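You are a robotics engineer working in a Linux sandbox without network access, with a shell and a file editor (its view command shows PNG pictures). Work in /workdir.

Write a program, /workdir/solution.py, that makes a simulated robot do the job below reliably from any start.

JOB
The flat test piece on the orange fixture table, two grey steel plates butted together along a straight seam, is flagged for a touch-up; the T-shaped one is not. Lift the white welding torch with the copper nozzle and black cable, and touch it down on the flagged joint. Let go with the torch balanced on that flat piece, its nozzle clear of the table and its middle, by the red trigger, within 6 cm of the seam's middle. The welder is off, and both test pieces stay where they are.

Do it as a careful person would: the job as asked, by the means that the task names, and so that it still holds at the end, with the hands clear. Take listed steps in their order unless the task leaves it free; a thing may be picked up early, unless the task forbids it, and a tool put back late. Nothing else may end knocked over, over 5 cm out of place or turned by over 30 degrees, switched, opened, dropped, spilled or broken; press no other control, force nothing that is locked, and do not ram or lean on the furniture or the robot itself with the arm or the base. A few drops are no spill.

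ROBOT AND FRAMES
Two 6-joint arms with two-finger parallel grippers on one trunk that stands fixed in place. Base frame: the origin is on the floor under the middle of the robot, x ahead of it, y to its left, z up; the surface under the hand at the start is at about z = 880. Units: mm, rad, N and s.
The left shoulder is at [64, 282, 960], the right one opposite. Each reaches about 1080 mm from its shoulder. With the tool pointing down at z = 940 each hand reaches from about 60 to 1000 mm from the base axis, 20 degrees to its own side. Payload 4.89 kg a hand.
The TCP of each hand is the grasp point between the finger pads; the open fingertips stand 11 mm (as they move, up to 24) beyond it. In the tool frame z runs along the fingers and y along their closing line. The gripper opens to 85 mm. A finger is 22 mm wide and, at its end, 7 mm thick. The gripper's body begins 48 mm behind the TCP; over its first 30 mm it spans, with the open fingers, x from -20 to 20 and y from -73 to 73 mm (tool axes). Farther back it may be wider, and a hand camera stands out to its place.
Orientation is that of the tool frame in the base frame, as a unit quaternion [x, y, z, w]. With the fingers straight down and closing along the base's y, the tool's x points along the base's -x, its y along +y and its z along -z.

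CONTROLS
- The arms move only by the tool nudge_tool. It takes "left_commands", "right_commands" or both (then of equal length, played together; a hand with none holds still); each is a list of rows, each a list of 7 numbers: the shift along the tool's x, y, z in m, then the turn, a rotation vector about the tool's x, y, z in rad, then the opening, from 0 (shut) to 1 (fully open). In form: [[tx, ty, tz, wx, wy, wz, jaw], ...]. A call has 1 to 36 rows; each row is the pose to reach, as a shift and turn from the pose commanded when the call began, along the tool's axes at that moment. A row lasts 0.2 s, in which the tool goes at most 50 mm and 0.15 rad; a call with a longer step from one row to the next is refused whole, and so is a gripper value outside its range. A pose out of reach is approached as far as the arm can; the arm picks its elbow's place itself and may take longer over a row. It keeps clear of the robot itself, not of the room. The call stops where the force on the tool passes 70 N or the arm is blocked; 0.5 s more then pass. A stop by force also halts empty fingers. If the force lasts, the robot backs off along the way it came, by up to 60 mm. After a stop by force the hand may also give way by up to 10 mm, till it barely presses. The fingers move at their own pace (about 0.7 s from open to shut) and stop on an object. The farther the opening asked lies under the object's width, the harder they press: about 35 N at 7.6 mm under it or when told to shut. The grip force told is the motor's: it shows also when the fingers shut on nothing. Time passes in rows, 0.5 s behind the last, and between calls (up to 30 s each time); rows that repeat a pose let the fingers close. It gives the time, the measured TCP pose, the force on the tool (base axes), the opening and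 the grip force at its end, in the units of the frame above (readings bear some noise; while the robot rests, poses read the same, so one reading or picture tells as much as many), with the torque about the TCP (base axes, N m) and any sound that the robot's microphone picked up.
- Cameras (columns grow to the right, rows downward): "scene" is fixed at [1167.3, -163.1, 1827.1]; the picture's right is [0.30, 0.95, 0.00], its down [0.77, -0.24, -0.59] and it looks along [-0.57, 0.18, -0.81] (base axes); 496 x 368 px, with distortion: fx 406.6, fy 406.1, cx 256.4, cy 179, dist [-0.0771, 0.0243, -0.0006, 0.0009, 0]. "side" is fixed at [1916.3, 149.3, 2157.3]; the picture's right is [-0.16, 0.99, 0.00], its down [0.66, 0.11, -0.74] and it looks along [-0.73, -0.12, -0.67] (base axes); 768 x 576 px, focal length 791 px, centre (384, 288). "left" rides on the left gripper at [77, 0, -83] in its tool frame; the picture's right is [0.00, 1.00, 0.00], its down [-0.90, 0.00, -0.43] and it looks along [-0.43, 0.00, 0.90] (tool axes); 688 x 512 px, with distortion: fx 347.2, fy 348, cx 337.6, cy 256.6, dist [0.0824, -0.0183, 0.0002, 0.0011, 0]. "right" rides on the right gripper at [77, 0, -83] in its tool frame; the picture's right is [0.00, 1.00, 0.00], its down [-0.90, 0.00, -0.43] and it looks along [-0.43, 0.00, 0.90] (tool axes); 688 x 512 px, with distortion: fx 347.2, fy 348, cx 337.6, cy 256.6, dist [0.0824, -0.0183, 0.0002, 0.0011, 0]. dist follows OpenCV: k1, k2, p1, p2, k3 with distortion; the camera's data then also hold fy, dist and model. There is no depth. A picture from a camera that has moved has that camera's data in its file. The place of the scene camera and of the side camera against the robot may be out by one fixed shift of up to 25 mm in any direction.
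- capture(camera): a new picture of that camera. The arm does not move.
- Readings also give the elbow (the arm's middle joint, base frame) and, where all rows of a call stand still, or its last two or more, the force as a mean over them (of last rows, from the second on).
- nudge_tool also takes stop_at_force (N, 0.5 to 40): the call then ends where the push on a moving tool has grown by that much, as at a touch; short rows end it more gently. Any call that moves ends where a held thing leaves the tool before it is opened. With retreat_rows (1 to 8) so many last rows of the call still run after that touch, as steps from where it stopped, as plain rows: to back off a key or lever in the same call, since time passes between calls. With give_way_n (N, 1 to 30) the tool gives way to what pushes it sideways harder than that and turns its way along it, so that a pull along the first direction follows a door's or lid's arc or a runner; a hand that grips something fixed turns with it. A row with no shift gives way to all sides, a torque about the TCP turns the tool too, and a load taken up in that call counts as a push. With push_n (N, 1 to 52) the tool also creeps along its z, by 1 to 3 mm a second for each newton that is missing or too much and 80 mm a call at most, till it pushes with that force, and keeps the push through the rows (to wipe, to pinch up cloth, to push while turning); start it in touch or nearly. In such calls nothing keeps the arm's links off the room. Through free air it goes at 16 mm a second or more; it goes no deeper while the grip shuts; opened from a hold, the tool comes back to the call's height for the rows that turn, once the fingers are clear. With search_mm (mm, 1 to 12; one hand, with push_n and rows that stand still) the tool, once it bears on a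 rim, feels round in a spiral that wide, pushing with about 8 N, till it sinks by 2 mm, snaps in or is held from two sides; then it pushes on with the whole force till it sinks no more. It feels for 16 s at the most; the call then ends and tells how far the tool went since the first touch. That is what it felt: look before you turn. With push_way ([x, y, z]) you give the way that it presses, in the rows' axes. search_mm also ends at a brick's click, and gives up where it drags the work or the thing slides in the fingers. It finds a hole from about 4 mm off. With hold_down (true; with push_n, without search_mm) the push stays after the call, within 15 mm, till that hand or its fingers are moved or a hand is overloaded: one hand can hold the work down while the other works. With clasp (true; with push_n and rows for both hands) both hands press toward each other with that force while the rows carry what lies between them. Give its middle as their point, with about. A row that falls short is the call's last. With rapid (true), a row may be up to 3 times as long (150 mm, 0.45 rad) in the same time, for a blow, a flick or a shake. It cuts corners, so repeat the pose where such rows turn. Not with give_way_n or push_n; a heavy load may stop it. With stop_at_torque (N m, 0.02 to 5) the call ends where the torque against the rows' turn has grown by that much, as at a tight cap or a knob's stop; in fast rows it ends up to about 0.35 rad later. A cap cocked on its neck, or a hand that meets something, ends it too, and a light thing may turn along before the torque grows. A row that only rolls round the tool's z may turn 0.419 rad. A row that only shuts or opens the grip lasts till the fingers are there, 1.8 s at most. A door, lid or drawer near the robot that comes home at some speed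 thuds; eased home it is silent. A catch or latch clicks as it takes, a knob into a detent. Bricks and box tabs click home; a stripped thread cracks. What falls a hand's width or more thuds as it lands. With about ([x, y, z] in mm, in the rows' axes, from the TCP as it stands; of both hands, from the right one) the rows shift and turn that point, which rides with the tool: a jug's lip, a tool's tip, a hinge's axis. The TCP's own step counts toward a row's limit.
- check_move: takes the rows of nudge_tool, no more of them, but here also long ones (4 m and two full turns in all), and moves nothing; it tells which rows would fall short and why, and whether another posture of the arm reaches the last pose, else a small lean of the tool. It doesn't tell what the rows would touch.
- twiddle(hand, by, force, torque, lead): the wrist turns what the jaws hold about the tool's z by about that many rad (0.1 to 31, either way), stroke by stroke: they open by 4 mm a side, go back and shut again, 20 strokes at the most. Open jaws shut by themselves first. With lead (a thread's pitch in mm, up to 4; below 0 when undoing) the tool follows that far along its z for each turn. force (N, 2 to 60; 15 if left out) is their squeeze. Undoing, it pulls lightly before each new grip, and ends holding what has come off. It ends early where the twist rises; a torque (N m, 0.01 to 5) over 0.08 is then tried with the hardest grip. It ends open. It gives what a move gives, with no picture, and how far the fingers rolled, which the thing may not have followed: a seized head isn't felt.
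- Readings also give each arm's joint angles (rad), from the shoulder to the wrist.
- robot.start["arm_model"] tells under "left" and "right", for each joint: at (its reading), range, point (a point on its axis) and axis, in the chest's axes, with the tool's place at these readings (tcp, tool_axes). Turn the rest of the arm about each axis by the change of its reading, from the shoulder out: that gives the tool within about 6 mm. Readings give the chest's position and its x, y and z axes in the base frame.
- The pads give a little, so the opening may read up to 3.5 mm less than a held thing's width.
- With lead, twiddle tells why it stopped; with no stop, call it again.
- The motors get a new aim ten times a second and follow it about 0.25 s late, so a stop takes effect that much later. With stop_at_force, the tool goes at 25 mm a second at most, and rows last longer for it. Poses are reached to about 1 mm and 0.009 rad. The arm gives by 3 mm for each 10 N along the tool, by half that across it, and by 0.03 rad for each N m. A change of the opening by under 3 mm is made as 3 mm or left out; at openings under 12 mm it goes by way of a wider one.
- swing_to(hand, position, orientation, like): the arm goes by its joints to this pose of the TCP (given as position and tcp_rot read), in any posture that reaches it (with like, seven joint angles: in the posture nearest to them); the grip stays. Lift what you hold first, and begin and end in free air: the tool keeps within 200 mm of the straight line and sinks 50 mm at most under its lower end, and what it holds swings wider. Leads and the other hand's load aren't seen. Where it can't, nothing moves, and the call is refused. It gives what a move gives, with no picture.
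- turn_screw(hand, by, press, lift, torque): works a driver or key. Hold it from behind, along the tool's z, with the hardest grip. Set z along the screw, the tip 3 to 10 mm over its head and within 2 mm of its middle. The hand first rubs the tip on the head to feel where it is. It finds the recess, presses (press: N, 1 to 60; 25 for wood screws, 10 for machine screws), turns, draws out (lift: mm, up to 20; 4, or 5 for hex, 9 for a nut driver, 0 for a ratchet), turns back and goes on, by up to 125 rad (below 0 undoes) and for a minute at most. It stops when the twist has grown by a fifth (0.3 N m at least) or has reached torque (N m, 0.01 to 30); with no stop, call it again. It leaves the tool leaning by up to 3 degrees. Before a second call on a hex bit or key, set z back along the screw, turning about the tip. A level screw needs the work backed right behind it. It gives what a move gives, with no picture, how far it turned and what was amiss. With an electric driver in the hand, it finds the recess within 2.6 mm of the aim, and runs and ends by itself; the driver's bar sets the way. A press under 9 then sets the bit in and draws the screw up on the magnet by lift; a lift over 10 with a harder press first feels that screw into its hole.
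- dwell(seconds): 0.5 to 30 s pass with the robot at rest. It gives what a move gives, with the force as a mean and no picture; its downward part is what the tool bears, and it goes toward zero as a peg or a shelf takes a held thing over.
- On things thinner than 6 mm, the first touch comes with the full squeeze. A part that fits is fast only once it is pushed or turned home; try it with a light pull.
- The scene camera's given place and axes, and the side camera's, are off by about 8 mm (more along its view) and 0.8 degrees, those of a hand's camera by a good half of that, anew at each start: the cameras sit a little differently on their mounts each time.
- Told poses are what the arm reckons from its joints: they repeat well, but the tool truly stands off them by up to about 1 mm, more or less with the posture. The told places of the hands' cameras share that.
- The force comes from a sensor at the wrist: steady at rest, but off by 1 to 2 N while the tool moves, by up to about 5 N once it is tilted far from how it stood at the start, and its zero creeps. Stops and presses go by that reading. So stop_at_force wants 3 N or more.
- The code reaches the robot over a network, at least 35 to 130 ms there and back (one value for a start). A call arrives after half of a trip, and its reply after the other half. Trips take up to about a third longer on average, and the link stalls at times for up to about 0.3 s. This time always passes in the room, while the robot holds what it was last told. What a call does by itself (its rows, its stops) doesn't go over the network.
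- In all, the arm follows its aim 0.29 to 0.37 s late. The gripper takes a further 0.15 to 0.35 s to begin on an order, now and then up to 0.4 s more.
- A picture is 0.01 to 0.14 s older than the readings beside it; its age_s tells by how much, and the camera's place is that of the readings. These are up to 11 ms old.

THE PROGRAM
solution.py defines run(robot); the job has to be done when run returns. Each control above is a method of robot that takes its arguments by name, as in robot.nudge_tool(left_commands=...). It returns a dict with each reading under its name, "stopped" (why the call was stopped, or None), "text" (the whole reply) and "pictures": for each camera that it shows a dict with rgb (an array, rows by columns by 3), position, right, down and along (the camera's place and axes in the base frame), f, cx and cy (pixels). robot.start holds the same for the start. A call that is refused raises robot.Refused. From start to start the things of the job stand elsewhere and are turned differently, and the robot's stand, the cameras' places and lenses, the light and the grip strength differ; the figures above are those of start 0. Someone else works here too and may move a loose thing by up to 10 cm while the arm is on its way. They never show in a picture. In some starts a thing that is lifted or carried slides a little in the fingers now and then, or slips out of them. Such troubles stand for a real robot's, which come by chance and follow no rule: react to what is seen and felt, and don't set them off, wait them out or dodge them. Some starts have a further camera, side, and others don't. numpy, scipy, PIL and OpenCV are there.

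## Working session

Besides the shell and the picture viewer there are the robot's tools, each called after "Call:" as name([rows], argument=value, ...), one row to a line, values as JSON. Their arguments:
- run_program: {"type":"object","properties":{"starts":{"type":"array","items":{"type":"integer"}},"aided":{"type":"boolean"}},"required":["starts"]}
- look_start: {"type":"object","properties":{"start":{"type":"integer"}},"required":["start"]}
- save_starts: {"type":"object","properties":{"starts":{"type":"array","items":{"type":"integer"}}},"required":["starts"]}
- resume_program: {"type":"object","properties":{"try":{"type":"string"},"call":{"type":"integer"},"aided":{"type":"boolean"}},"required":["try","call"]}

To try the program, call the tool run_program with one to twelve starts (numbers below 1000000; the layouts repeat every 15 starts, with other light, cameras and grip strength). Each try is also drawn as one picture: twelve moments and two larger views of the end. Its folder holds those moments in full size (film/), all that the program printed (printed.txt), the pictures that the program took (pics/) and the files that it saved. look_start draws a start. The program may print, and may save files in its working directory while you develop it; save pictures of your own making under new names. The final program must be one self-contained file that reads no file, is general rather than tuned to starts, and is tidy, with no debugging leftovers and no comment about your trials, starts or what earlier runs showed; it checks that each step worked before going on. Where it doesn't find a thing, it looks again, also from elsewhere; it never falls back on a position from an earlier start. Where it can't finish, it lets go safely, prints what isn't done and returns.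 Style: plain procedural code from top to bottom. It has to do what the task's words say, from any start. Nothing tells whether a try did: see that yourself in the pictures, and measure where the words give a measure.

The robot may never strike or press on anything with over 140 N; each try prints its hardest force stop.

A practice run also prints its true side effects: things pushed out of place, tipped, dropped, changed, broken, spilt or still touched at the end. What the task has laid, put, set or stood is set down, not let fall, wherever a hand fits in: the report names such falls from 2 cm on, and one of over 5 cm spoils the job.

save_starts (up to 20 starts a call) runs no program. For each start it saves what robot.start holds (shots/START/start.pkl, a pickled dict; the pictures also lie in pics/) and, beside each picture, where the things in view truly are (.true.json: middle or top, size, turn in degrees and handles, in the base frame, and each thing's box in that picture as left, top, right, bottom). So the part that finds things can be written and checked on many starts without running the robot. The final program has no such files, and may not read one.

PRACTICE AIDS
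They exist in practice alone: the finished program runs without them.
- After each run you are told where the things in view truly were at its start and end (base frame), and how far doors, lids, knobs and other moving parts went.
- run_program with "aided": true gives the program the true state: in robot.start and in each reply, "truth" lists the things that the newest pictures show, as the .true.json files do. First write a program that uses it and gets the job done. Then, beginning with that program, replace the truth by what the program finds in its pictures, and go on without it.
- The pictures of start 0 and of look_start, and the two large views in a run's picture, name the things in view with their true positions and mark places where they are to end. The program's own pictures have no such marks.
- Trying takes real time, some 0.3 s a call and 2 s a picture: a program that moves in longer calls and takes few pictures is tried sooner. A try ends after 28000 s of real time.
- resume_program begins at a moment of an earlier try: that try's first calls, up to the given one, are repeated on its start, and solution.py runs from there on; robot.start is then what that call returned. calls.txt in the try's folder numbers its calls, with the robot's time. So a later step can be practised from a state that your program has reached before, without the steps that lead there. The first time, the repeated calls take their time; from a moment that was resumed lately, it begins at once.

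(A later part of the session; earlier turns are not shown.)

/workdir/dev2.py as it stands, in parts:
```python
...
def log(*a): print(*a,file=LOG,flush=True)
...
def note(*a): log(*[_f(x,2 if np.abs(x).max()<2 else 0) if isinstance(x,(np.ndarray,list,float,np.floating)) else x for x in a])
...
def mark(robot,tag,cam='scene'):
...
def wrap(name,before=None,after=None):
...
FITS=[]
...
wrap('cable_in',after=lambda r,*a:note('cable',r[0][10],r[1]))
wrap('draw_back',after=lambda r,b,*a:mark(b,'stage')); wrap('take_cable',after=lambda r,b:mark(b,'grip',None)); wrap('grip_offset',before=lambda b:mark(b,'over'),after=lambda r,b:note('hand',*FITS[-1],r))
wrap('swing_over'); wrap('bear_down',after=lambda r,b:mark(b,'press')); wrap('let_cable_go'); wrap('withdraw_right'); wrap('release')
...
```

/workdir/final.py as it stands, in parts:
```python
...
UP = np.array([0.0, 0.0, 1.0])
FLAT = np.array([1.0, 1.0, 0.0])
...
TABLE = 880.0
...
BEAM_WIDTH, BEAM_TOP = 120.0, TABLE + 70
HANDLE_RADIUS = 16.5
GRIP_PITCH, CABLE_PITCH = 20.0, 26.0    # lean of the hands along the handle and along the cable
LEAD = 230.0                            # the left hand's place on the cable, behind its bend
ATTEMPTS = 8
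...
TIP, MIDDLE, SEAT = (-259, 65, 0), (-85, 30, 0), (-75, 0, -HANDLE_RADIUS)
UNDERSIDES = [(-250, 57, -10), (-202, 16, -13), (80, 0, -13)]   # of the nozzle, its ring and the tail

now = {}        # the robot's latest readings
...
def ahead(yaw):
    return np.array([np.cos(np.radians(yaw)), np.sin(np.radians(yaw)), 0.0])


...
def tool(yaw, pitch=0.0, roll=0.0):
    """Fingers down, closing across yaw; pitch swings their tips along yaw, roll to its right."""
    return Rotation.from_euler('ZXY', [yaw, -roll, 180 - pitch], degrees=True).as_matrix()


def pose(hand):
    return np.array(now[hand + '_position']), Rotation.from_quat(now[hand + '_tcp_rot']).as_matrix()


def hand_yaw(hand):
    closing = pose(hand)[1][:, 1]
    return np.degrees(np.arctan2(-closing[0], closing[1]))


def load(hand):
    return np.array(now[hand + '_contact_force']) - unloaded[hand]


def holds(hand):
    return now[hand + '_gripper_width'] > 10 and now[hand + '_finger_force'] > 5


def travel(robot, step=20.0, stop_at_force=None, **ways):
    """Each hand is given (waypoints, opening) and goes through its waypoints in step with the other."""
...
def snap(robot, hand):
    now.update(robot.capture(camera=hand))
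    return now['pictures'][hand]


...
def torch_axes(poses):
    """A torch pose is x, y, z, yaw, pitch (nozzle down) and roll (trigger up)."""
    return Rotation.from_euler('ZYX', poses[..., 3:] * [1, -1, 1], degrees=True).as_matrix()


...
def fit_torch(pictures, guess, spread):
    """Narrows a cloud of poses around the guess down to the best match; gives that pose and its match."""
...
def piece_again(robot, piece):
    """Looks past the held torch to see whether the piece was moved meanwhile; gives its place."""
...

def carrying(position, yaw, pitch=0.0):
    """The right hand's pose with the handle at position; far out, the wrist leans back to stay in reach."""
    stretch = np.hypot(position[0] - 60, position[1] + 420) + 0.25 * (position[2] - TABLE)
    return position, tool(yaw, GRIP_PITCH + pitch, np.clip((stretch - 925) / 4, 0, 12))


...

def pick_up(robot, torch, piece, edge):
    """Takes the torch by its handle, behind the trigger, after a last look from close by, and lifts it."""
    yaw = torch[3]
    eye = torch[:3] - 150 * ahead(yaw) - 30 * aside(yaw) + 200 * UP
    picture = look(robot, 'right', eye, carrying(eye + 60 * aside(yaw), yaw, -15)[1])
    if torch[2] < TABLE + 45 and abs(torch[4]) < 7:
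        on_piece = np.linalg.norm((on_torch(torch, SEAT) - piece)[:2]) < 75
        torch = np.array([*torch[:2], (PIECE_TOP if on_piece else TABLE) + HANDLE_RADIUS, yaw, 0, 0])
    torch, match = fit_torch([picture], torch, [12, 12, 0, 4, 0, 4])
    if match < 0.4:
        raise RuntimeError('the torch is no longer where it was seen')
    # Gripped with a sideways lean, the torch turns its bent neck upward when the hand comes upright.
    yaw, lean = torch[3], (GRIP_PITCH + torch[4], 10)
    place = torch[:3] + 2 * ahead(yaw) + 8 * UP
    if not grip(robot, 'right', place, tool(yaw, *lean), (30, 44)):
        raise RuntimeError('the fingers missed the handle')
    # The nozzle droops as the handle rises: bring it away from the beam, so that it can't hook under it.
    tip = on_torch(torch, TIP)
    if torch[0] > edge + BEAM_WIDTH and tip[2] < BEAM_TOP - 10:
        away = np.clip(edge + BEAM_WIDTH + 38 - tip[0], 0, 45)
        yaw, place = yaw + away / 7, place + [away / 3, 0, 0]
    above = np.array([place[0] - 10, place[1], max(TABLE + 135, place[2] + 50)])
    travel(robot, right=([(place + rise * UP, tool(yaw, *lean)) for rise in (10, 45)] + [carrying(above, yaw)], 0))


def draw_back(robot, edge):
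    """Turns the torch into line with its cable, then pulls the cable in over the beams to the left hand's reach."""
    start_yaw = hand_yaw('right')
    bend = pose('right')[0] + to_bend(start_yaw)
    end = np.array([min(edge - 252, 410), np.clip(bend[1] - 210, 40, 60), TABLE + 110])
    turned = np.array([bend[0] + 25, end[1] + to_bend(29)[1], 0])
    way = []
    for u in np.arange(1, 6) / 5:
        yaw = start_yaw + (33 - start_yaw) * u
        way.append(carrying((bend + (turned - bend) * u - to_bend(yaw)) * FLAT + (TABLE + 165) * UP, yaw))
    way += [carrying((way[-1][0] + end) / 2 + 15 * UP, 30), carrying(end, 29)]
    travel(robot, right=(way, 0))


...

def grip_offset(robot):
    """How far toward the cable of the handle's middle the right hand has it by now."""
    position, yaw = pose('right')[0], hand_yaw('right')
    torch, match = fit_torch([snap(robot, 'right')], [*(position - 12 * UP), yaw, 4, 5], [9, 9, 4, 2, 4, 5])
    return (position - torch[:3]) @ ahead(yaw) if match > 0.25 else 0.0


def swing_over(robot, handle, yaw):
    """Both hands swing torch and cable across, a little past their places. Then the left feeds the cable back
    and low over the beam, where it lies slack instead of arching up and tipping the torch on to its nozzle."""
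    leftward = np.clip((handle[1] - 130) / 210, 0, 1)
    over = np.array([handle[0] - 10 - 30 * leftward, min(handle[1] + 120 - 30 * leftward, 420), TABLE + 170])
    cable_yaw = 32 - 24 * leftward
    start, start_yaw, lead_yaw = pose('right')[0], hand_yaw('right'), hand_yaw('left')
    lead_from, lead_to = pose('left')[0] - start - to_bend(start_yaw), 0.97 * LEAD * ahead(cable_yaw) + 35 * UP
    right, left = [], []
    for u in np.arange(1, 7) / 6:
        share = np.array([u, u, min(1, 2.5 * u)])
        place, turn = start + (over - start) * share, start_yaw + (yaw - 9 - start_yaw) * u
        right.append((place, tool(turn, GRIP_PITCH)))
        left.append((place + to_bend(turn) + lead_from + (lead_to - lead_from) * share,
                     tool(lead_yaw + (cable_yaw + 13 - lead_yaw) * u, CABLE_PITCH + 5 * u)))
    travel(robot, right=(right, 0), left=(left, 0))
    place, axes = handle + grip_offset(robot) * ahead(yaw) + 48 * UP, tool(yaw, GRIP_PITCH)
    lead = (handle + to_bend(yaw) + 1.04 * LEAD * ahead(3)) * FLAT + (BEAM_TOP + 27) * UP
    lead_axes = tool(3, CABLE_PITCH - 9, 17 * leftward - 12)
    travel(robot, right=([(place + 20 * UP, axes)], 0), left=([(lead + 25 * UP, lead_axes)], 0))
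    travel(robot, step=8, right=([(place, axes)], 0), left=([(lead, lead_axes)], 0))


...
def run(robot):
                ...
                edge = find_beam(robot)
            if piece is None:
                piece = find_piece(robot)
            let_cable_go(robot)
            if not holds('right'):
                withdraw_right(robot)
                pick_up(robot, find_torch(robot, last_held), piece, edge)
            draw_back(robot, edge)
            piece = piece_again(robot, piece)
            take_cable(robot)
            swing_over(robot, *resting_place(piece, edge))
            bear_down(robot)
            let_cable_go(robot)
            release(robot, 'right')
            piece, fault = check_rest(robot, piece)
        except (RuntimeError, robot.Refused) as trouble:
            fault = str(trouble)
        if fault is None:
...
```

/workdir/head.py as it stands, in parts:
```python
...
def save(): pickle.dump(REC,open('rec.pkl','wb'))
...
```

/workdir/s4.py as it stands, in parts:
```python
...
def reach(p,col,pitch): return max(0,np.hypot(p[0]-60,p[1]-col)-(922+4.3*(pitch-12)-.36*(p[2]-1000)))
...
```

View /workdir/runs/038_start104/film.png

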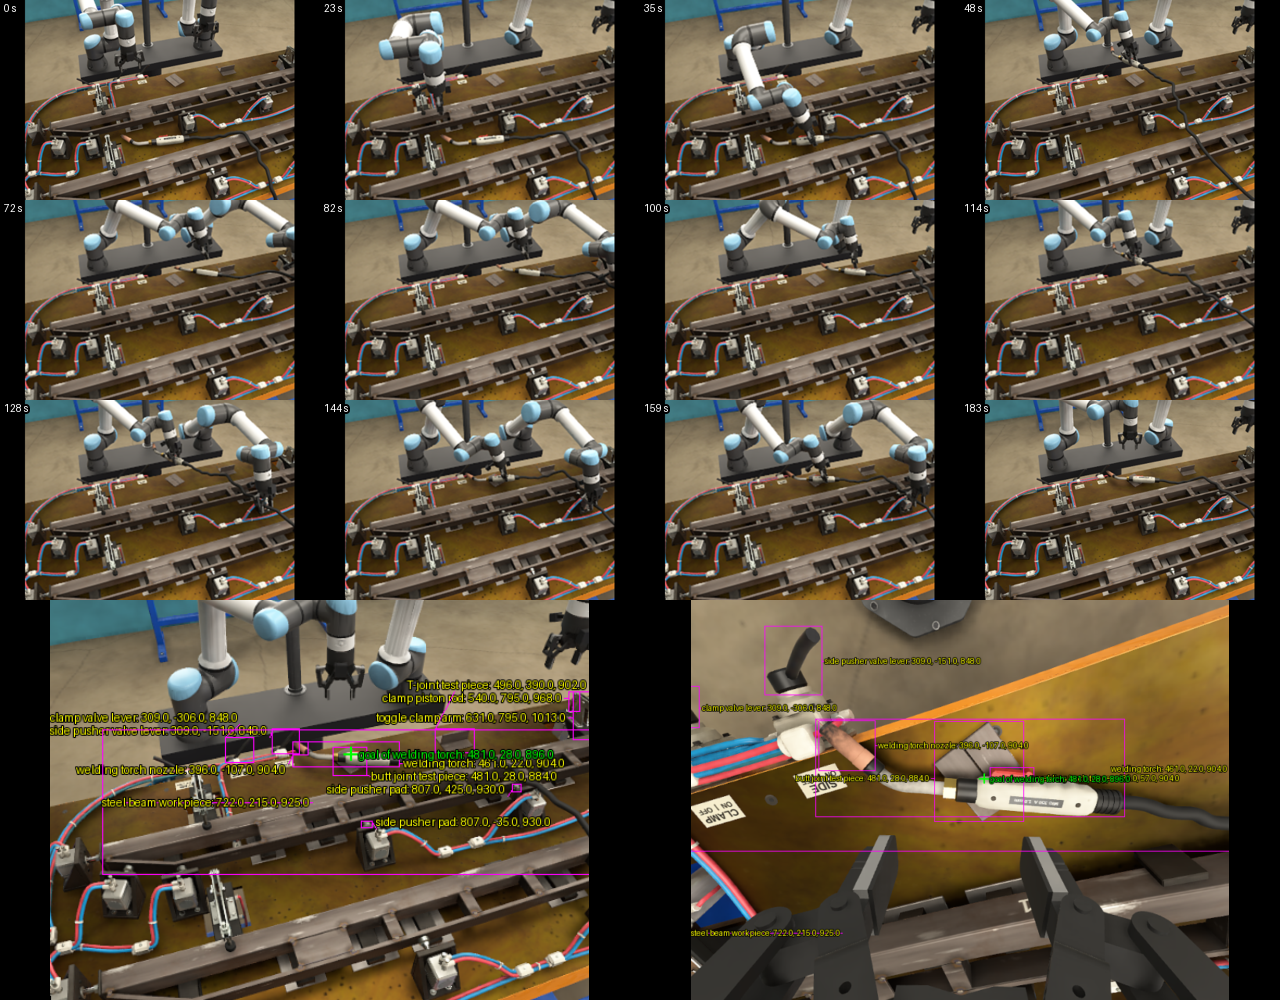

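```bash
cd /workdir && python3 - <<'E'
import pickle,numpy as np
R=pickle.load(open('runs/038_start109/rec.pkl','rb'))
for e in R[15:24]:
    r=e['r']; a=e['args']
    print(e['n'],e['call'],len(a.get('right_commands',[])),np.round(r['right_position']),r['right_gripper_width'],r['right_finger_force'],r['right_contact_force'],r['right_moment'],r['time_s'],r['stopped'])
print(np.round(np.array(R[19]['args']['right_commands']),3))
print(R[19]['r']['text'])
E
sed -n 17,22p runs/038_start109/calls.txt
```

```text
17 32.6 s nudge_tool
18 36.2 s nudge_tool
19 38.8 s nudge_tool
20 41.0 s nudge_tool
21 42.5 s nudge_tool
22 44.7 s nudge_toolTraceback (most recent call last):
  File "<stdin>", line 5, in <module>
KeyError: 'right_position'
```

```bash
cd /workdir && python3 - <<'E'
import pickle,numpy as np
R=pickle.load(open('runs/038_start109/rec.pkl','rb'))
for e in R[16:22]:
    r=e['r']; a=e['args']
    print(e['n'],e['call'],len(a.get('right_commands',[])),np.round(r['right_position']),r['right_gripper_width'],r['right_finger_force'],r['right_contact_force'],r['right_moment'],r['time_s'],r['stopped'])
print(np.round(np.array(R[19]['args']['right_commands']),3))
print(R[19]['r']['text'][:400])
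E
```

```text
17 nudge_tool 5 [ 849. -205.  960.] 61.2 0.0 [-0.9, 1.5, 1.1] [-0.23, -0.08, -0.05] 32.6 None
18 nudge_tool 6 [ 862. -187.  907.] 61.6 1.4 [-1.4, -0.7, 4.6] [-0.27, 0.13, 0.03] 36.2 None
19 nudge_tool 6 [ 861. -187.  909.] 36.4 41.8 [-6.7, -0.1, 7.4] [0.04, -0.1, -0.02] 38.8 None
20 nudge_tool 9 [ 856. -187. 1010.] 0.0 32.5 [-0.3, 0.4, -0.2] [-0.04, -0.04, 0.01] 41.0 stopped in row 8 (right hand): the held thing left the tool; the commanded pose is now the measured one
21 nudge_tool 0 [ 856. -187. 1010.] 0.0 32.3 [0.4, 0.9, -0.2] [-0.1, 0.06, 0.04] 42.5 None
22 nudge_tool 7 [ 857. -187. 1110.] 59.2 0.1 [0.1, 0.6, 0.1] [-0.08, 0.02, 0.01] 44.7 None
[[-0.003 -0.006 -0.004 -0.004 -0.001 -0.025  0.   ]
 [-0.009 -0.009 -0.02  -0.004 -0.001 -0.025  0.   ]
 [-0.015 -0.011 -0.037 -0.004 -0.001 -0.025  0.   ]
 [-0.02  -0.012 -0.052 -0.045 -0.    -0.011  0.   ]
 [-0.025 -0.012 -0.068 -0.086  0.     0.004  0.   ]
 [-0.031 -0.012 -0.084 -0.127  0.001  0.019  0.   ]
 [-0.036 -0.013 -0.099 -0.168  0.002  0.034  0.   ]
 [-0.036 -0.013 -0.099 -0.168  0.002  0.034  0.   ]
 [-0.036 -0.013 -0.099 -0.168  0.002  0.034  0.   ]]
time_s: 41.0
left_position: [599.6, 620.2, 1200.0]
left_tcp_rot: [0.0, 1.0, 0.0, 0.004]
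left_contact_force: [0.1, 0.3, 0.3]
left_moment: [-0.06, 0.04, -0.02]
left_gripper_width: 85.3
left_finger_force: 0.1
left_joint angles: [-0.592, 0.168, 0.0, 1.244, 1.419, 1.566, -0.593]
left_elbow: [123.0, 453.9, 1378.9]
right_position: [856.2, -187.1, 1010.4]
right_tcp_rot: [-0.649, 0.74, 0.111, 0.134]
right_
```

```bash
cd /workdir && cat > x_lift.py <<'E'
def _run(robot):
    now.update(robot.start)
    rows=np.array([[-0.003,-0.006,-0.004,-0.004,-0.001,-0.025,0],[-0.009,-0.009,-0.02,-0.004,-0.001,-0.025,0],[-0.015,-0.011,-0.037,-0.004,-0.001,-0.025,0],[-0.02,-0.012,-0.052,-0.045,0,-0.011,0],[-0.025,-0.012,-0.068,-0.086,0,0.004,0],[-0.031,-0.012,-0.084,-0.127,0.001,0.019,0]]+[[-0.036,-0.013,-0.099,-0.168,0.002,0.034,0]]*3)
    if MODE=='const': rows[3:,3:6]=rows[2,3:6]
    now.update(robot.nudge_tool(right_commands=rows.tolist())); note(now['stopped'],now['right_gripper_width']); mark(robot,'up')
    if holds('right'):
        p,R=pose('right')
        try:
            travel(robot,right=([(p+50*UP,R)],0)); mark(robot,'up')
            for lean in (7,4,0): travel(robot,right=([(p+50*UP,tool(hand_yaw('right'),20,lean))],0)); mark(robot,'roll')
            draw_back(robot,612)
        except RuntimeError as e: note('X',str(e)[:60],pose('right')[0]); mark(robot,'fell')
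E
cat final.py dev2.py x_lift.py > solution.py; echo "MODE='const'" >> solution.py
```

```text
(no output)
```

Call:
resume_program(try="038_start109", call=19, aided=true)

```text
start 109: the program ran to its end; ended at 41 s after 2 calls; force stops 0; side effects: none; picture: runs/039_start109/film.png
truly, at the start (base frame, mm): welding torch middle [819.0, -263.0, 896.0], turned -50.0 degrees; butt joint test piece middle [398.0, -45.0, 884.0], turned -132.0 degrees; clamp piston rod middle [490.0, -485.0, 968.0], slid to -0.1 (shut -4.0, open 50.0); toggle clamp arm middle [581.0, -485.0, 1013.0], turned to -0.1 degrees (shut -3.0, open 78.0); steel beam workpiece middle [671.0, 165.0, 925.0], turned -90.0 degrees; clamp valve lever middle [259.0, -356.0, 848.0], turned to 50.0 degrees (shut -50.0, open 50.0); T-joint test piece middle [445.0, 340.0, 902.0], turned -90.0 degrees; side pusher pad middle [757.0, -85.0, 930.0], slid to 1.0 (shut -22.0, open 3.0); side pusher valve lever middle [259.0, -201.0, 848.0], turned to 50.0 degrees (shut -50.0, open 50.0); end pusher valve lever middle [259.0, -549.0, 848.0], turned to -50.0 degrees (shut -50.0, open 50.0); welding torch nozzle middle [784.0, -403.0, 896.0], turned -50.0 degrees; side pusher pad middle [757.0, 375.0, 930.0], slid to 1.0 (shut -22.0, open 3.0); side pusher pad middle [757.0, -565.0, 930.0], slid to 1.0 (shut -22.0, open 3.0); clamp piston rod middle [840.0, -485.0, 968.0], slid to -0.1 (shut -4.0, open 50.0)
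truly, at the end (base frame, mm): welding torch middle [810.0, -251.0, 896.0], turned -52.0 degrees; butt joint test piece middle [398.0, -45.0, 884.0], turned -132.0 degrees; welding torch trigger middle [823.0, -213.0, 897.0], slid to -0.0 (shut 0.0, open 4.0); side pusher pad middle [757.0, -85.0, 930.0], slid to 1.0 (shut -22.0, open 3.0); toggle clamp arm middle [581.0, 745.0, 1013.0], turned to -0.1 degrees (shut -3.0, open 78.0); welding torch nozzle middle [769.0, -389.0, 891.0], turned -52.0 degrees; side pusher pad middle [1107.0, -85.0, 930.0], slid to 1.0 (shut -22.0, open 3.0); clamp piston rod middle [490.0, 745.0, 968.0], slid to -0.1 (shut -4.0, open 50.0); clamp piston rod middle [840.0, -485.0, 968.0], slid to -0.1 (shut -4.0, open 50.0); toggle clamp arm middle [931.0, -485.0, 1013.0], turned to -0.1 degrees (shut -3.0, open 78.0); steel beam workpiece middle [1021.0, 165.0, 925.0], turned -90.0 degrees; side pusher pad middle [757.0, 375.0, 930.0], slid to 1.0 (shut -22.0, open 3.0); side pusher pad middle [757.0, -565.0, 930.0], slid to 1.0 (shut -22.0, open 3.0); toggle clamp arm middle [581.0, -485.0, 1013.0], turned to -0.1 degrees (shut -3.0, open 78.0); steel beam workpiece middle [671.0, 165.0, 925.0], turned -90.0 degrees; T-joint test piece middle [445.0, 340.0, 902.0], turned -90.0 degrees
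truly, parts that move: clamp piston rod slides from -4 (shut) to 50 (open) mm: -0.1 at the start, -0.1 to -0.1 on the way, -0.1 at the end; toggle clamp arm turns from -3 (shut) to 78 (open) degrees: -0.1 at the start, -0.1 to -0.1 on the way, -0.1 at the end; clamp valve lever turns from -50 (shut) to 50 (open) degrees: 50 at the start, 50 to 50 on the way, 50 at the end; side pusher pad slides from -22 (shut) to 3 (open) mm: 1 at the start, 0.9 to 1 on the way, 1 at the end; side pusher valve lever turns from -50 (shut) to 50 (open) degrees: 50 at the start, 50 to 50 on the way, 50 at the end; end pusher valve lever turns from -50 (shut) to 50 (open) degrees: -50 at the start, -50 to -50 on the way, -50 at the end; toggle clamp arm turns from -3 (shut) to 78 (open) degrees: -0.1 at the start, -0.1 to -0.1 on the way, -0.1 at the end; welding torch trigger slides from 0 (shut) to 4 (open) mm: -0 at the start, -0 to -0 on the way, -0 at the end
```

```bash
cd /workdir && cat $(ls -d runs/* | tail -1)/log.txt
```

```text
stopped in row 8 (right hand): the held thing left the tool; the commanded pose is now the measured one 0.00
up     c1 t41 R 857,-187,1009 w0 F -0.7,0.7,0.5 T 858,-175,899 ypr 77.4,2.0,-0.0 clr 0 nz 891 s-8 sag111 g22
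```

```bash
cd /workdir && python3 - <<'E'
import pickle,numpy as np
R=pickle.load(open('runs/034_start64/rec.pkl','rb'))
i=[k for k,e in enumerate(R) if e['r'].get('stopped')]
print(i)
for e in R[i[-1]-5:i[-1]+2]:
    r=e['r']; a=e['args']
    print(e['n'],e['call'],len(a.get('right_commands',[])),np.round(r['right_position']),r['right_gripper_width'],r['right_finger_force'],r['right_contact_force'],r['right_moment'],r['time_s'],r['stopped'])
print(np.round(np.array(R[i[-1]]['args']['right_commands'])[:7],3))
E
grep -n -B4 -A3 "draw_back" runs/034_start64/log.txt | cut -c1-170
```

```text
[72, 195]
36-free   c178 t320 T 446,24,903 ypr 65.3,-4.2,-5.2 clr 26 nz 916 d 21
37-rest 445,32,904,65,-6,-8 0.64 clr 25,23,-5 the torch touches the table
38-torch 439,21,904,65,-5,-2 0.50
39-close 440,25,905,66,-0,13 0.72
40:fault draw_back a move was stopped in row 5 (right hand): the held thing left the tool 387,23,1045 601,620,1200
41-torch 464,97,902,64,-1,-12 0.48
42-close 463,102,896,64,-0,13 0.72
43-stage  c209 t376 R 349,60,991 w36 F 8.2,4.1,-11.6 T 349,60,980 ypr 30.1,2.2,-7.5 clr 73 nz 966 s1 sag11 g40Traceback (most recent call last):
  File "<stdin>", line 7, in <module>
KeyError: 'right_position'
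```

```bash
cd /workdir && python3 - <<'E'
import pickle,numpy as np
R=pickle.load(open('runs/034_start64/rec.pkl','rb'))
for e in R[191:197]:
    r=e['r']; a=e['args']
    if 'right_position' in r: print(e['n'],e['call'],len(a.get('right_commands',[])),np.round(r['right_position']),r['right_gripper_width'],r['right_finger_force'],r['right_contact_force'],r['right_moment'],r['time_s'],r['stopped'])
print(np.round(np.array(R[195]['args']['right_commands'])[:7],3))
E
```

```text
192 nudge_tool 5 [423.  12. 968.] 60.9 0.2 [-0.4, -1.7, 0.5] [0.15, -0.05, 0.07] 340.5 None
193 nudge_tool 6 [440.  27. 912.] 60.9 0.1 [0.0, -1.4, 0.3] [0.12, 0.0, 0.08] 344.0 None
194 nudge_tool 6 [442.  27. 913.] 36.7 41.0 [2.8, -1.0, 2.5] [0.05, -0.01, 0.06] 346.4 None
195 nudge_tool 8 [ 430.   27. 1014.] 36.4 42.2 [2.5, -0.1, -11.9] [0.23, 0.04, -0.07] 348.7 None
196 nudge_tool 17 [ 387.   23. 1045.] 0.0 34.0 [0.3, -1.8, 0.6] [0.18, 0.03, 0.08] 350.2 stopped in row 5 (right hand): the held thing left the tool; the commanded pose is now the measured one
197 nudge_tool 0 [ 387.   23. 1045.] 0.0 33.7 [0.0, -1.9, 0.3] [0.21, -0.02, 0.06] 351.7 None
[[ 0.001  0.007 -0.011  0.015 -0.     0.035  0.   ]
 [ 0.002  0.015 -0.023  0.03  -0.001  0.069  0.   ]
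 [ 0.003  0.022 -0.034  0.044 -0.001  0.104  0.   ]
 [ 0.008  0.032 -0.035  0.064 -0.002  0.157  0.   ]
 [ 0.012  0.043 -0.037  0.083 -0.002  0.21   0.   ]
 [ 0.015  0.052 -0.038  0.102 -0.002  0.263  0.   ]
 [ 0.018  0.062 -0.039  0.121 -0.002  0.316  0.   ]]
```

```bash
cd /workdir && python3 - <<'E'
import glob,re,numpy as np
o=[]
for d in sorted(glob.glob('runs/03[348]*')+glob.glob('runs/029*')):
    L=open(d+'/log.txt').read().split('\n')
    for a,b in zip(L,L[1:]):
        if a.startswith('over') and b.startswith('hand'):
            R=np.array(re.search(r' R (\S+)',a)[1].split(','),float); m=re.search(r' T (\S+)',a)
            if not m: continue
            T=np.array(m[1].split(','),float); F=np.array(b.split()[1].split(','),float)
            o.append((R[2]-T[2],R[2]-F[2],float(b.split()[2])))
o=np.array(sorted(o)); print(' '.join(f'{a:.0f}:{b:.0f}' for a,b,c in o)); print((o[:,1]-o[:,0]).mean(),(o[:,1]-o[:,0]).std())
E
ls runs/038_start104/pics | tr '\n' ' '
```

```text
3:5 6:0 8:2 8:4 9:5 10:4 11:7 12:14 14:11 14:11 14:16 15:20 16:11 16:18 17:7 17:10 17:14 17:23 18:21 18:21 18:21 18:21 18:22 19:12 19:15 19:21 20:17 20:20 20:26 21:31 22:18 22:23 22:25 24:19 24:22 26:27 29:29
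-0.7567567567567568 4.456428126149397
000_left.json 000_left.png 000_right.json 000_right.png 000_scene.json 000_scene.png 000_side.json 000_side.png 002_right.json 002_right.png 005_left.json 005_left.png 007_left.json 007_left.png 010_left.json 010_left.png 015_right.json 015_right.png 017_right.json 017_right.png 020_right.json 020_right.png 029_scene.json 029_scene.png 031_left.json 031_left.png 034_left.json 034_left.png 036_left.json 036_left.png 056_right.json 056_right.png 059_right.json 059_right.png 061_right.json 061_right.png 070_scene.json 070_scene.png 072_left.json 072_left.png 075_left.json 075_left.png 077_left.json 077_left.png 084_scene.json 084_scene.png 085_right.json 085_right.png 095_scene.json 095_scene.png 109_scene.json 109_scene.png 111_right.json 111_right.png 113_right.json 113_right.png 
```

```bash
cd /workdir && python3 - <<'E'
import pickle,numpy as np
for d in ['038_start104','033_start50','029_start48','033_start49','033_start53','029_start58','038_start110']:
    R=pickle.load(open(f'runs/{d}/rec.pkl','rb')); s=[]
    for e in R:
        r=e['r']
        if r.get('right_gripper_width',99)<50 and len(s)<26: s.append(f"{r['right_gripper_width']:.1f}")
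    print(d,' '.join(s))
E
```

```text
038_start104 36.4 36.4 36.4 36.4 36.4 36.4 36.4 36.4 36.4 0.0 0.0 0.0 0.0 0.0 0.0 0.0 0.0 0.0 36.4 36.4 36.4 36.4 36.4 36.4 36.4 36.4
033_start50 36.4 36.4 36.8 36.8 36.8 36.8 36.8 36.8 36.8 0.0 0.0 0.0 0.0 0.0 0.0 0.0 0.0 0.0 36.0 36.0 36.0 36.0 36.0 36.0 36.0 36.0
029_start48 36.3 36.3 36.7 36.7 36.7 36.7 36.7 36.7 36.7 36.7 36.7 0.0 0.0 0.0 0.0 0.0 0.0 36.3 36.3 36.3 36.3 36.3 36.3 36.3 36.3 36.3
033_start49 36.5 36.5 36.5 36.5 36.5 36.5 36.5 36.5 36.5 36.5 36.5 35.5 35.5 35.5 35.5 35.5 35.5 35.5 36.0 36.0 36.0 44.4
033_start53 36.4 0.0 0.0 36.4 36.4 36.4 36.4 36.4 36.4 36.4 36.4 36.4 36.4 33.9 33.9 33.9 33.9 33.9 33.9 33.9 33.9 33.9 33.9 33.9 33.9 44.5
029_start58 36.5 36.5 36.5 36.5 36.5 36.5 36.5 36.5 36.5 36.5 36.5 36.5 36.5 36.5 36.5 36.5 36.5 36.5 36.5 36.5 36.5 36.5 36.5 43.9
038_start110 36.4 36.4 36.4 36.4 36.4 36.4 36.4 36.4 36.4 36.4 36.4 36.4 36.4 36.4 36.4 36.4 36.4 36.4 36.4 36.4 36.4 36.4 36.4 36.4 36.4 44.3
```

```bash
cd /workdir && python3 - <<'E'
from PIL import Image
import glob
ims=[Image.open('runs/038_start104/pics/085_right.png')]
for d in ['033_start53','029_start48','038_start105']:
    import json
    for f in sorted(glob.glob(f'runs/{d}/pics/*_right.json')):
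        j=json.load(open(f))
        if 1080<j['position'][2]<1170 and j['position'][0]<620: ims.append(Image.open(f[:-4]+'png')); print(f); break
W=Image.new('RGB',(1032,768))
for i,im in enumerate(ims[:4]): W.paste(im.resize((516,384)),(516*(i%2),384*(i//2)))
W.save('/tmp/a.png')
E
```

```text
runs/033_start53/pics/063_right.json
runs/029_start48/pics/048_right.json
runs/038_start105/pics/044_right.json
```

View /tmp/a.png

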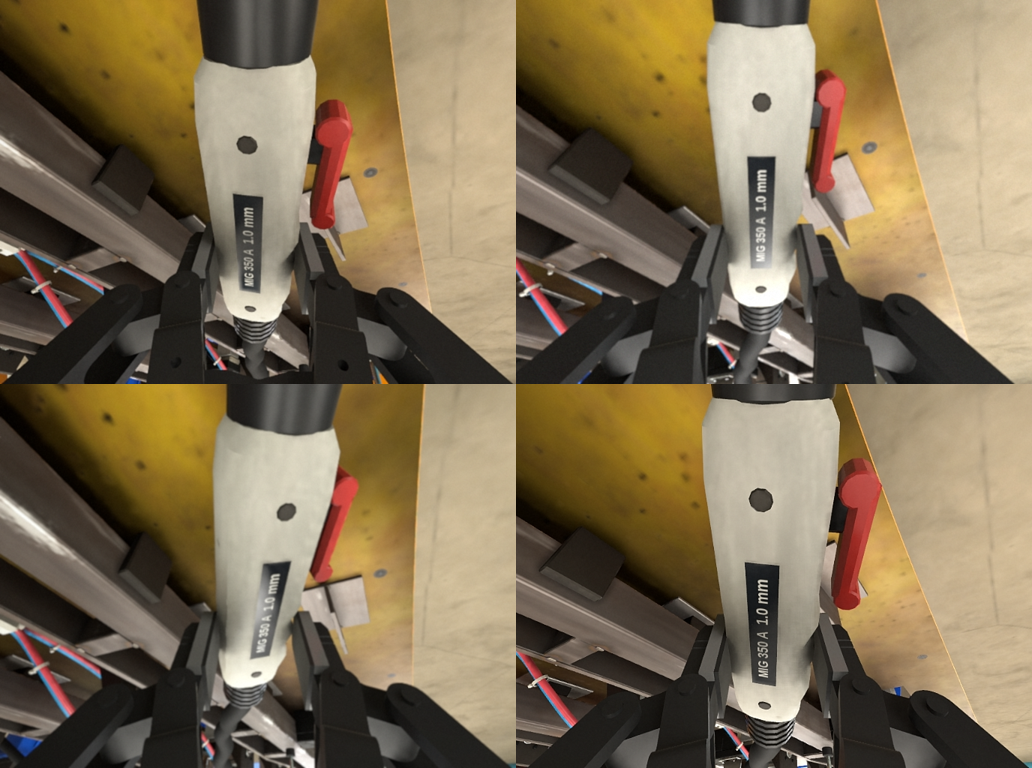

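```bash
cd /workdir && python3 - <<'E'
import glob,pickle,numpy as np
n=0
for d in sorted(glob.glob('runs/0*')):
    try: R=pickle.load(open(d+'/rec.pkl','rb'))
    except Exception: continue
    P={}
    for e in R:
        for k,t in (e.get('T') or {}).items():
            if 'test piece' in k or (k=='welding torch' and e['n']<17): P.setdefault(k,[]).append((e['n'],t['centre']))
    n+=bool(P)
    for k,v in P.items():
        c=np.array([x[1] for x in v]); dd=np.linalg.norm(c-c[0],axis=1)
        if dd.max()>12 and not (k=='welding torch' and c[:,2].max()>900): print(d,k,c[0],c[dd.argmax()],v[(dd>12).argmax()][0])
print(n)
E
```

```text
62
```

```bash
cd /workdir && sed -n 194,197p runs/034_start64/calls.txt; cat > x_lift.py <<'E'
def _run(robot):
    now.update(robot.start)
    p,R=pose('right')
    try:
        for k in (1,2,3,4): travel(robot,right=([(p+k*np.array([0,0,11]),R)],0)); mark(robot,'up')
        draw_back(robot,612)
    except RuntimeError as e: note('X',str(e)[:60],pose('right')[0]); mark(robot,'fell')
E
cat final.py dev2.py x_lift.py > solution.py
```

```text
194 346.4 s nudge_tool
195 348.7 s nudge_tool
196 350.2 s nudge_tool
197 351.7 s nudge_tool
```

Call:
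resume_program(try="034_start64", call=195, aided=true)

```text
start 64: the program ran to its end; ended at 351 s after 4 calls; force stops 0; side effects: torch was dropped, not set down; picture: runs/040_start64/film.png
truly, at the start (base frame, mm): welding torch middle [819.0, -263.0, 896.0], turned -50.0 degrees; butt joint test piece middle [398.0, -45.0, 884.0], turned -132.0 degrees; toggle clamp arm middle [581.0, -485.0, 1013.0], turned to -0.1 degrees (shut -3.0, open 78.0); clamp piston rod middle [490.0, -485.0, 968.0], slid to -0.1 (shut -4.0, open 50.0); steel beam workpiece middle [671.0, 165.0, 925.0], turned -90.0 degrees; T-joint test piece middle [445.0, 340.0, 902.0], turned -90.0 degrees; clamp valve lever middle [259.0, -356.0, 848.0], turned to 50.0 degrees (shut -50.0, open 50.0); side pusher pad middle [757.0, -85.0, 930.0], slid to 1.0 (shut -22.0, open 3.0); side pusher valve lever middle [259.0, -201.0, 848.0], turned to 50.0 degrees (shut -50.0, open 50.0); welding torch nozzle middle [784.0, -403.0, 896.0], turned -50.0 degrees
truly, at the end (base frame, mm): welding torch middle [471.0, 17.0, 894.0], turned -53.0 degrees; butt joint test piece middle [398.0, -46.0, 884.0], turned -132.0 degrees; welding torch trigger middle [483.0, 54.0, 894.0], slid to -0.0 (shut 0.0, open 4.0); welding torch nozzle middle [430.0, -121.0, 892.0], turned -52.0 degrees; toggle clamp arm middle [581.0, 745.0, 1013.0], turned to -0.1 degrees (shut -3.0, open 78.0); steel beam workpiece middle [671.0, 165.0, 925.0], turned -90.0 degrees; clamp piston rod middle [490.0, 745.0, 968.0], slid to -0.1 (shut -4.0, open 50.0); side pusher valve lever middle [259.0, -201.0, 848.0], turned to 50.0 degrees (shut -50.0, open 50.0); T-joint test piece middle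 [445.0, 340.0, 902.0], turned -90.0 degrees; side pusher pad middle [757.0, -85.0, 930.0], slid to 1.0 (shut -22.0, open 3.0); side pusher pad middle [757.0, 375.0, 930.0], slid to 1.0 (shut -22.0, open 3.0)
truly, parts that move: toggle clamp arm turns from -3 (shut) to 78 (open) degrees: -0.1 at the start, -0.1 to -0.1 on the way, -0.1 at the end; clamp piston rod slides from -4 (shut) to 50 (open) mm: -0.1 at the start, -0.1 to -0.1 on the way, -0.1 at the end; clamp valve lever turns from -50 (shut) to 50 (open) degrees: 50 at the start, 50 to 50 on the way, 50 at the end; side pusher pad slides from -22 (shut) to 3 (open) mm: 1 at the start, 0.9 to 1 on the way, 1 at the end; side pusher valve lever turns from -50 (shut) to 50 (open) degrees: 50 at the start, 50 to 50 on the way, 50 at the end; toggle clamp arm turns from -3 (shut) to 78 (open) degrees: -0.1 at the start, -0.1 to -0.1 on the way, -0.1 at the end; welding torch trigger slides from 0 (shut) to 4 (open) mm: -0 at the start, -0 to -0 on the way, -0 at the end; toggle clamp arm turns from -3 (shut) to 78 (open) degrees: -0.1 at the start, -0.1 to -0.1 on the way, -0.1 at the end
```

```bash
cd /workdir && cat $(ls -d runs/* | tail -1)/log.txt
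```

```text
up     c1 t350 R 431,28,1025 w36 F 2.7,0.2,-11.9 T 431,27,1011 ypr 64.1,9.3,8.6 clr 89 nz 980 s3 sag14 g42
X a move was stopped in row 3 (right hand): the held thing lef 430,27,1036
fell   c3 t351 R 430,27,1036 w0 F 0.3,-2.2,0.8 T 518,93,897 ypr 77.8,0.1,-5.2 clr 1 nz 893 s-83 sag145 g25 d 96
```

```bash
cd /workdir && printf 'def run(robot):\n    robot.dwell(seconds=0.5)\n' > solution.py
```

```text
(no output)
```

Call:
resume_program(try="034_start64", call=195)

```text
start 64: the program ran to its end; ended at 350 s after 1 calls; force stops 0; side effects: torch is still touched; picture: runs/041_start64/film.png
truly, at the start (base frame, mm): welding torch middle [819.0, -263.0, 896.0], turned -50.0 degrees; butt joint test piece middle [398.0, -45.0, 884.0], turned -132.0 degrees; toggle clamp arm middle [581.0, -485.0, 1013.0], turned to -0.1 degrees (shut -3.0, open 78.0); clamp piston rod middle [490.0, -485.0, 968.0], slid to -0.1 (shut -4.0, open 50.0); steel beam workpiece middle [671.0, 165.0, 925.0], turned -90.0 degrees; T-joint test piece middle [445.0, 340.0, 902.0], turned -90.0 degrees; clamp valve lever middle [259.0, -356.0, 848.0], turned to 50.0 degrees (shut -50.0, open 50.0); side pusher pad middle [757.0, -85.0, 930.0], slid to 1.0 (shut -22.0, open 3.0); side pusher valve lever middle [259.0, -201.0, 848.0], turned to 50.0 degrees (shut -50.0, open 50.0); welding torch nozzle middle [784.0, -403.0, 896.0], turned -50.0 degrees
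truly, at the end (base frame, mm): welding torch middle [368.0, -36.0, 991.0], turned -65.0 degrees; butt joint test piece middle [398.0, -46.0, 884.0], turned -132.0 degrees; welding torch trigger middle [389.0, -3.0, 997.0], slid to -0.0 (shut 0.0, open 4.0); toggle clamp arm middle [581.0, 745.0, 1013.0], turned to -0.1 degrees (shut -3.0, open 78.0); welding torch nozzle middle [297.0, -160.0, 969.0], turned -65.0 degrees; steel beam workpiece middle [671.0, 165.0, 925.0], turned -90.0 degrees; clamp piston rod middle [490.0, 745.0, 968.0], slid to -0.1 (shut -4.0, open 50.0); side pusher valve lever middle [259.0, -201.0, 848.0], turned to 50.0 degrees (shut -50.0, open 50.0); T-joint test piece middle [445.0, 340.0, 902.0], turned -90.0 degrees; side pusher pad middle [757.0, -85.0, 930.0], slid to 1.0 (shut -22.0, open 3.0); clamp piston rod middle [840.0, 745.0, 968.0], slid to -0.1 (shut -4.0, open 50.0); side pusher pad middle [757.0, 820.0, 930.0], slid to 1.0 (shut -22.0, open 3.0); side pusher pad middle [757.0, 375.0, 930.0], slid to 1.0 (shut -22.0, open 3.0); toggle clamp arm middle [931.0, 745.0, 1013.0], turned to -0.1 degrees (shut -3.0, open 78.0)
truly, parts that move: toggle clamp arm turns from -3 (shut) to 78 (open) degrees: -0.1 at the start, -0.1 to -0.1 on the way, -0.1 at the end; clamp piston rod slides from -4 (shut) to 50 (open) mm: -0.1 at the start, -0.1 to -0.1 on the way, -0.1 at the end; clamp valve lever turns from -50 (shut) to 50 (open) degrees: 50 at the start, 50 to 50 on the way, 50 at the end; side pusher pad slides from -22 (shut) to 3 (open) mm: 1 at the start, 1 to 1 on the way, 1 at the end; side pusher valve lever turns from -50 (shut) to 50 (open) degrees: 50 at the start, 50 to 50 on the way, 50 at the end; welding torch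 trigger slides from 0 (shut) to 4 (open) mm: -0 at the start, -0 to -0 on the way, -0 at the end; toggle clamp arm turns from -3 (shut) to 78 (open) degrees: -0.1 at the start, -0.1 to -0.1 on the way, -0.1 at the end; toggle clamp arm turns from -3 (shut) to 78 (open) degrees: -0.1 at the start, -0.1 to -0.1 on the way, -0.1 at the end
```

```bash
cd /workdir && python3 - <<'E'
s=open('final.py').read()
def rep(a,b):
    global s
    assert s.count(a)==1,a
    s=s.replace(a,b)
rep("HANDLE_RADIUS = 16.5\n","HANDLE_RADIUS = 16.5\nCARRY = TABLE + 130                     # the torch is carried no higher than it takes to clear the beams\n")
rep("UNDERSIDES = [(-250, 57, -10)","UNDERSIDES = [(-250, 57, -12)")
rep('''def carrying(position, yaw, pitch=0.0):
    """The right hand's pose with the handle at position; far out, the wrist leans back to stay in reach."""''',
'''def carrying(position, yaw, pitch=-7.0):
    """The right hand's pose with the handle at position, pitched against the nozzle's droop.
    Far out, the wrist leans back to stay in reach."""''')
rep('''def pick_up(robot, torch, piece, edge):
    """Takes the torch by its handle, behind the trigger, after a last look from close by, and lifts it."""''',
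'''def hold_on_handle(robot):
    """How far the grasp point is toward the cable of the handle's middle, and above it; NaN where unseen."""
    position, yaw = pose('right')[0], hand_yaw('right')
    torch, match = fit_torch([snap(robot, 'right')], [*(position - 12 * UP), yaw, 4, 5], [9, 9, 4, 2, 4, 5])
    return ((position - torch[:3]) @ torch_axes(torch))[[0, 2]] * (1 if match > 0.25 else np.nan)


def pick_up(robot, torch, piece, edge):
    """Takes the torch by its handle, behind the trigger, after a last look from close by, and lifts it."""''')
rep('''        raise RuntimeError('the fingers missed the handle')
''','''        raise RuntimeError('the fingers missed the handle')
    hold_on_handle(robot)
''')
rep("max(TABLE + 135, place[2] + 50)","max(CARRY, place[2] + 40)")
rep("* FLAT + (TABLE + 165) * UP, yaw))\n    way += [carrying((way[-1][0] + end) / 2 + 15 * UP, 30), carrying(end, 29)]",
    "* FLAT + CARRY * UP, yaw))\n    way += [carrying((way[-1][0] + end) / 2 * FLAT + CARRY * UP, 30), carrying(end, 29, 0)]")
a=s.index('def grip_offset'); b=s.index('def swing_over'); s=s[:a]+s[b:]
rep("420), TABLE + 170])","420), CARRY])")
rep("ahead(cable_yaw) + 35 * UP","ahead(cable_yaw) + 50 * UP")
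rep("grip_offset(robot) * ahead(yaw)","np.nan_to_num(hold_on_handle(robot)[0]) * ahead(yaw)")
rep("            piece = piece_again(robot, piece)\n","            hold_on_handle(robot)\n            piece = piece_again(robot, piece)\n")
open('final.py','w').write(s)
d=open('dev2.py').read()
d=d.replace("wrap('grip_offset',before=lambda b:mark(b,'over'),after=lambda r,b:note('hand',*FITS[-1],r))","wrap('hold_on_handle',before=lambda b:mark(b,'over'),after=lambda r,b:note('hand',*FITS[-1],r))")
d=d.replace("wrap('draw_back',after=lambda r,b,*a:mark(b,'stage'))","wrap('draw_back')")
open('dev2.py','w').write(d)
E
cat > x_way.py <<'E'
_travel=travel
def travel(robot,step=20.0,stop_at_force=None,**ways):
    if holds('right') and 'right' in ways and len(ways['right'][0])>2:
        for i in range(len(ways['right'][0])):
            _travel(robot,step,stop_at_force,**{h:([p[i]],o) for h,(p,o) in ways.items()}); mark(robot,'way')
    else: _travel(robot,step,stop_at_force,**ways)
E
cat final.py dev2.py x_way.py > solution.py
```

```text
(no output)
```

Call:
run_program(starts=[102,110], aided=true)

```text
start 102: the program ran to its end; ended at 134 s after 91 calls; force stops 0; side effects: none; picture: runs/042_start102/film.png
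truly, at the start (base frame, mm): welding torch middle [919.0, -213.0, 896.0], turned -50.0 degrees; butt joint test piece middle [526.0, 29.0, 884.0], turned -143.0 degrees; clamp piston rod middle [590.0, -435.0, 968.0], slid to -0.1 (shut -4.0, open 50.0); toggle clamp arm middle [681.0, -435.0, 1013.0], turned to -0.1 degrees (shut -3.0, open 78.0); steel beam workpiece middle [771.0, 215.0, 925.0], turned -90.0 degrees; clamp valve lever middle [359.0, -306.0, 848.0], turned to 50.0 degrees (shut -50.0, open 50.0); T-joint test piece middle [545.0, 390.0, 902.0], turned -90.0 degrees; side pusher valve lever middle [359.0, -151.0, 848.0], turned to 50.0 degrees (shut -50.0, open 50.0); end pusher valve lever middle [359.0, -499.0, 848.0], turned to -50.0 degrees (shut -50.0, open 50.0); side pusher pad middle [857.0, -35.0, 930.0], slid to 1.0 (shut -22.0, open 3.0)
truly, at the end (base frame, mm): welding torch middle [509.0, 44.0, 904.0], turned -64.0 degrees; butt joint test piece middle [526.0, 29.0, 884.0], turned -143.0 degrees; welding torch trigger middle [529.0, 78.0, 905.0], slid to -0.0 (shut 0.0, open 4.0); welding torch nozzle middle [439.0, -82.0, 903.0], turned -65.0 degrees; toggle clamp arm middle [681.0, 795.0, 1013.0], turned to -0.1 degrees (shut -3.0, open 78.0); clamp piston rod middle [590.0, 795.0, 968.0], slid to -0.1 (shut -4.0, open 50.0); side pusher valve lever middle [359.0, -151.0, 848.0], turned to 50.0 degrees (shut -50.0, open 50.0); steel beam workpiece middle [771.0, 215.0, 925.0], turned -90.0 degrees; T-joint test piece middle [545.0, 390.0, 902.0], turned -90.0 degrees; side pusher pad middle [857.0, 425.0, 930.0], slid to 1.0 (shut -22.0, open 3.0); side pusher pad middle [857.0, -35.0, 930.0], slid to 1.0 (shut -22.0,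 open 3.0); clamp valve lever middle [359.0, -306.0, 848.0], turned to 50.0 degrees (shut -50.0, open 50.0); side pusher pad middle [857.0, 870.0, 930.0], slid to 1.0 (shut -22.0, open 3.0)
truly, parts that move: clamp piston rod slides from -4 (shut) to 50 (open) mm: -0.1 at the start, -0.1 to -0.1 on the way, -0.1 at the end; toggle clamp arm turns from -3 (shut) to 78 (open) degrees: -0.1 at the start, -0.1 to -0.1 on the way, -0.1 at the end; clamp valve lever turns from -50 (shut) to 50 (open) degrees: 50 at the start, 50 to 50 on the way, 50 at the end; side pusher valve lever turns from -50 (shut) to 50 (open) degrees: 50 at the start, 50 to 50 on the way, 50 at the end; end pusher valve lever turns from -50 (shut) to 50 (open) degrees: -50 at the start, -50 to -50 on the way, -50 at the end; side pusher pad slides from -22 (shut) to 3 (open) mm: 1 at the start, 0.9 to 1 on the way, 1 at the end; toggle clamp arm turns from -3 (shut) to 78 (open) degrees: -0.1 at the start, -0.1 to -0.1 on the way, -0.1 at the end; toggle clamp arm turns from -3 (shut) to 78 (open) degrees: -0.1 at the start, -0.1 to -0.1 on the way, -0.1 at the end

start 110: the program ran to its end; ended at 133 s after 90 calls; force stops 0; side effects: none; picture: runs/042_start110/film.png
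truly, at the start (base frame, mm): welding torch middle [869.0, -214.0, 896.0], turned -50.0 degrees; butt joint test piece middle [550.0, 171.0, 884.0], turned -162.0 degrees; clamp piston rod middle [540.0, -435.0, 968.0], slid to -0.1 (shut -4.0, open 50.0); toggle clamp arm middle [630.0, -435.0, 1013.0], turned to -0.1 degrees (shut -3.0, open 78.0); T-joint test piece middle [495.0, 390.0, 902.0], turned -90.0 degrees; steel beam workpiece middle [722.0, 215.0, 925.0], turned -90.0 degrees; side pusher valve lever middle [309.0, -151.0, 848.0], turned to 50.0 degrees (shut -50.0, open 50.0); clamp valve lever middle [309.0, -306.0, 848.0], turned to 50.0 degrees (shut -50.0, open 50.0); side pusher pad middle [807.0, -35.0, 930.0], slid to 1.0 (shut -22.0, open 3.0); welding torch nozzle middle [834.0, -353.0, 896.0], turned -50.0 degrees; welding torch trigger middle [880.0, -175.0, 896.0], slid to -0.0 (shut 0.0, open 4.0); side pusher pad middle [807.0, 425.0, 930.0], slid to 1.0 (shut -22.0, open 3.0)
truly, at the end (base frame, mm): welding torch middle [529.0, 163.0, 904.0], turned -50.0 degrees; butt joint test piece middle [550.0, 171.0, 884.0], turned -162.0 degrees; welding torch trigger middle [540.0, 202.0, 905.0], slid to -0.0 (shut 0.0, open 4.0); welding torch nozzle middle [495.0, 24.0, 899.0], turned -50.0 degrees; toggle clamp arm middle [631.0, 795.0, 1013.0], turned to -0.1 degrees (shut -3.0, open 78.0); steel beam workpiece middle [722.0, 215.0, 925.0], turned -90.0 degrees; clamp piston rod middle [540.0, 795.0, 968.0], slid to -0.1 (shut -4.0, open 50.0); T-joint test piece middle [495.0, 390.0, 902.0], turned -90.0 degrees; side pusher pad middle [807.0, 425.0, 930.0], slid to 1.0 (shut -22.0, open 3.0); side pusher pad middle [807.0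, -35.0, 930.0], slid to 1.0 (shut -22.0, open 3.0); side pusher valve lever middle [309.0, -151.0, 848.0], turned to 50.0 degrees (shut -50.0, open 50.0)
truly, parts that move: clamp piston rod slides from -4 (shut) to 50 (open) mm: -0.1 at the start, -0.1 to -0.1 on the way, -0.1 at the end; toggle clamp arm turns from -3 (shut) to 78 (open) degrees: -0.1 at the start, -0.1 to -0.1 on the way, -0.1 at the end; side pusher valve lever turns from -50 (shut) to 50 (open) degrees: 50 at the start, 50 to 50 on the way, 50 at the end; clamp valve lever turns from -50 (shut) to 50 (open) degrees: 50 at the start, 50 to 50 on the way, 50 at the end; side pusher pad slides from -22 (shut) to 3 (open) mm: 1 at the start, 0.9 to 1 on the way, 1 at the end; welding torch trigger slides from 0 (shut) to 4 (open) mm: -0 at the start, -0 to -0 on the way, -0 at the end; toggle clamp arm turns from -3 (shut) to 78 (open) degrees: -0.1 at the start, -0.1 to -0.1 on the way, -0.1 at the end; toggle clamp arm turns from -3 (shut) to 78 (open) degrees: -0.1 at the start, -0.1 to -0.1 on the way, -0.1 at the end
```

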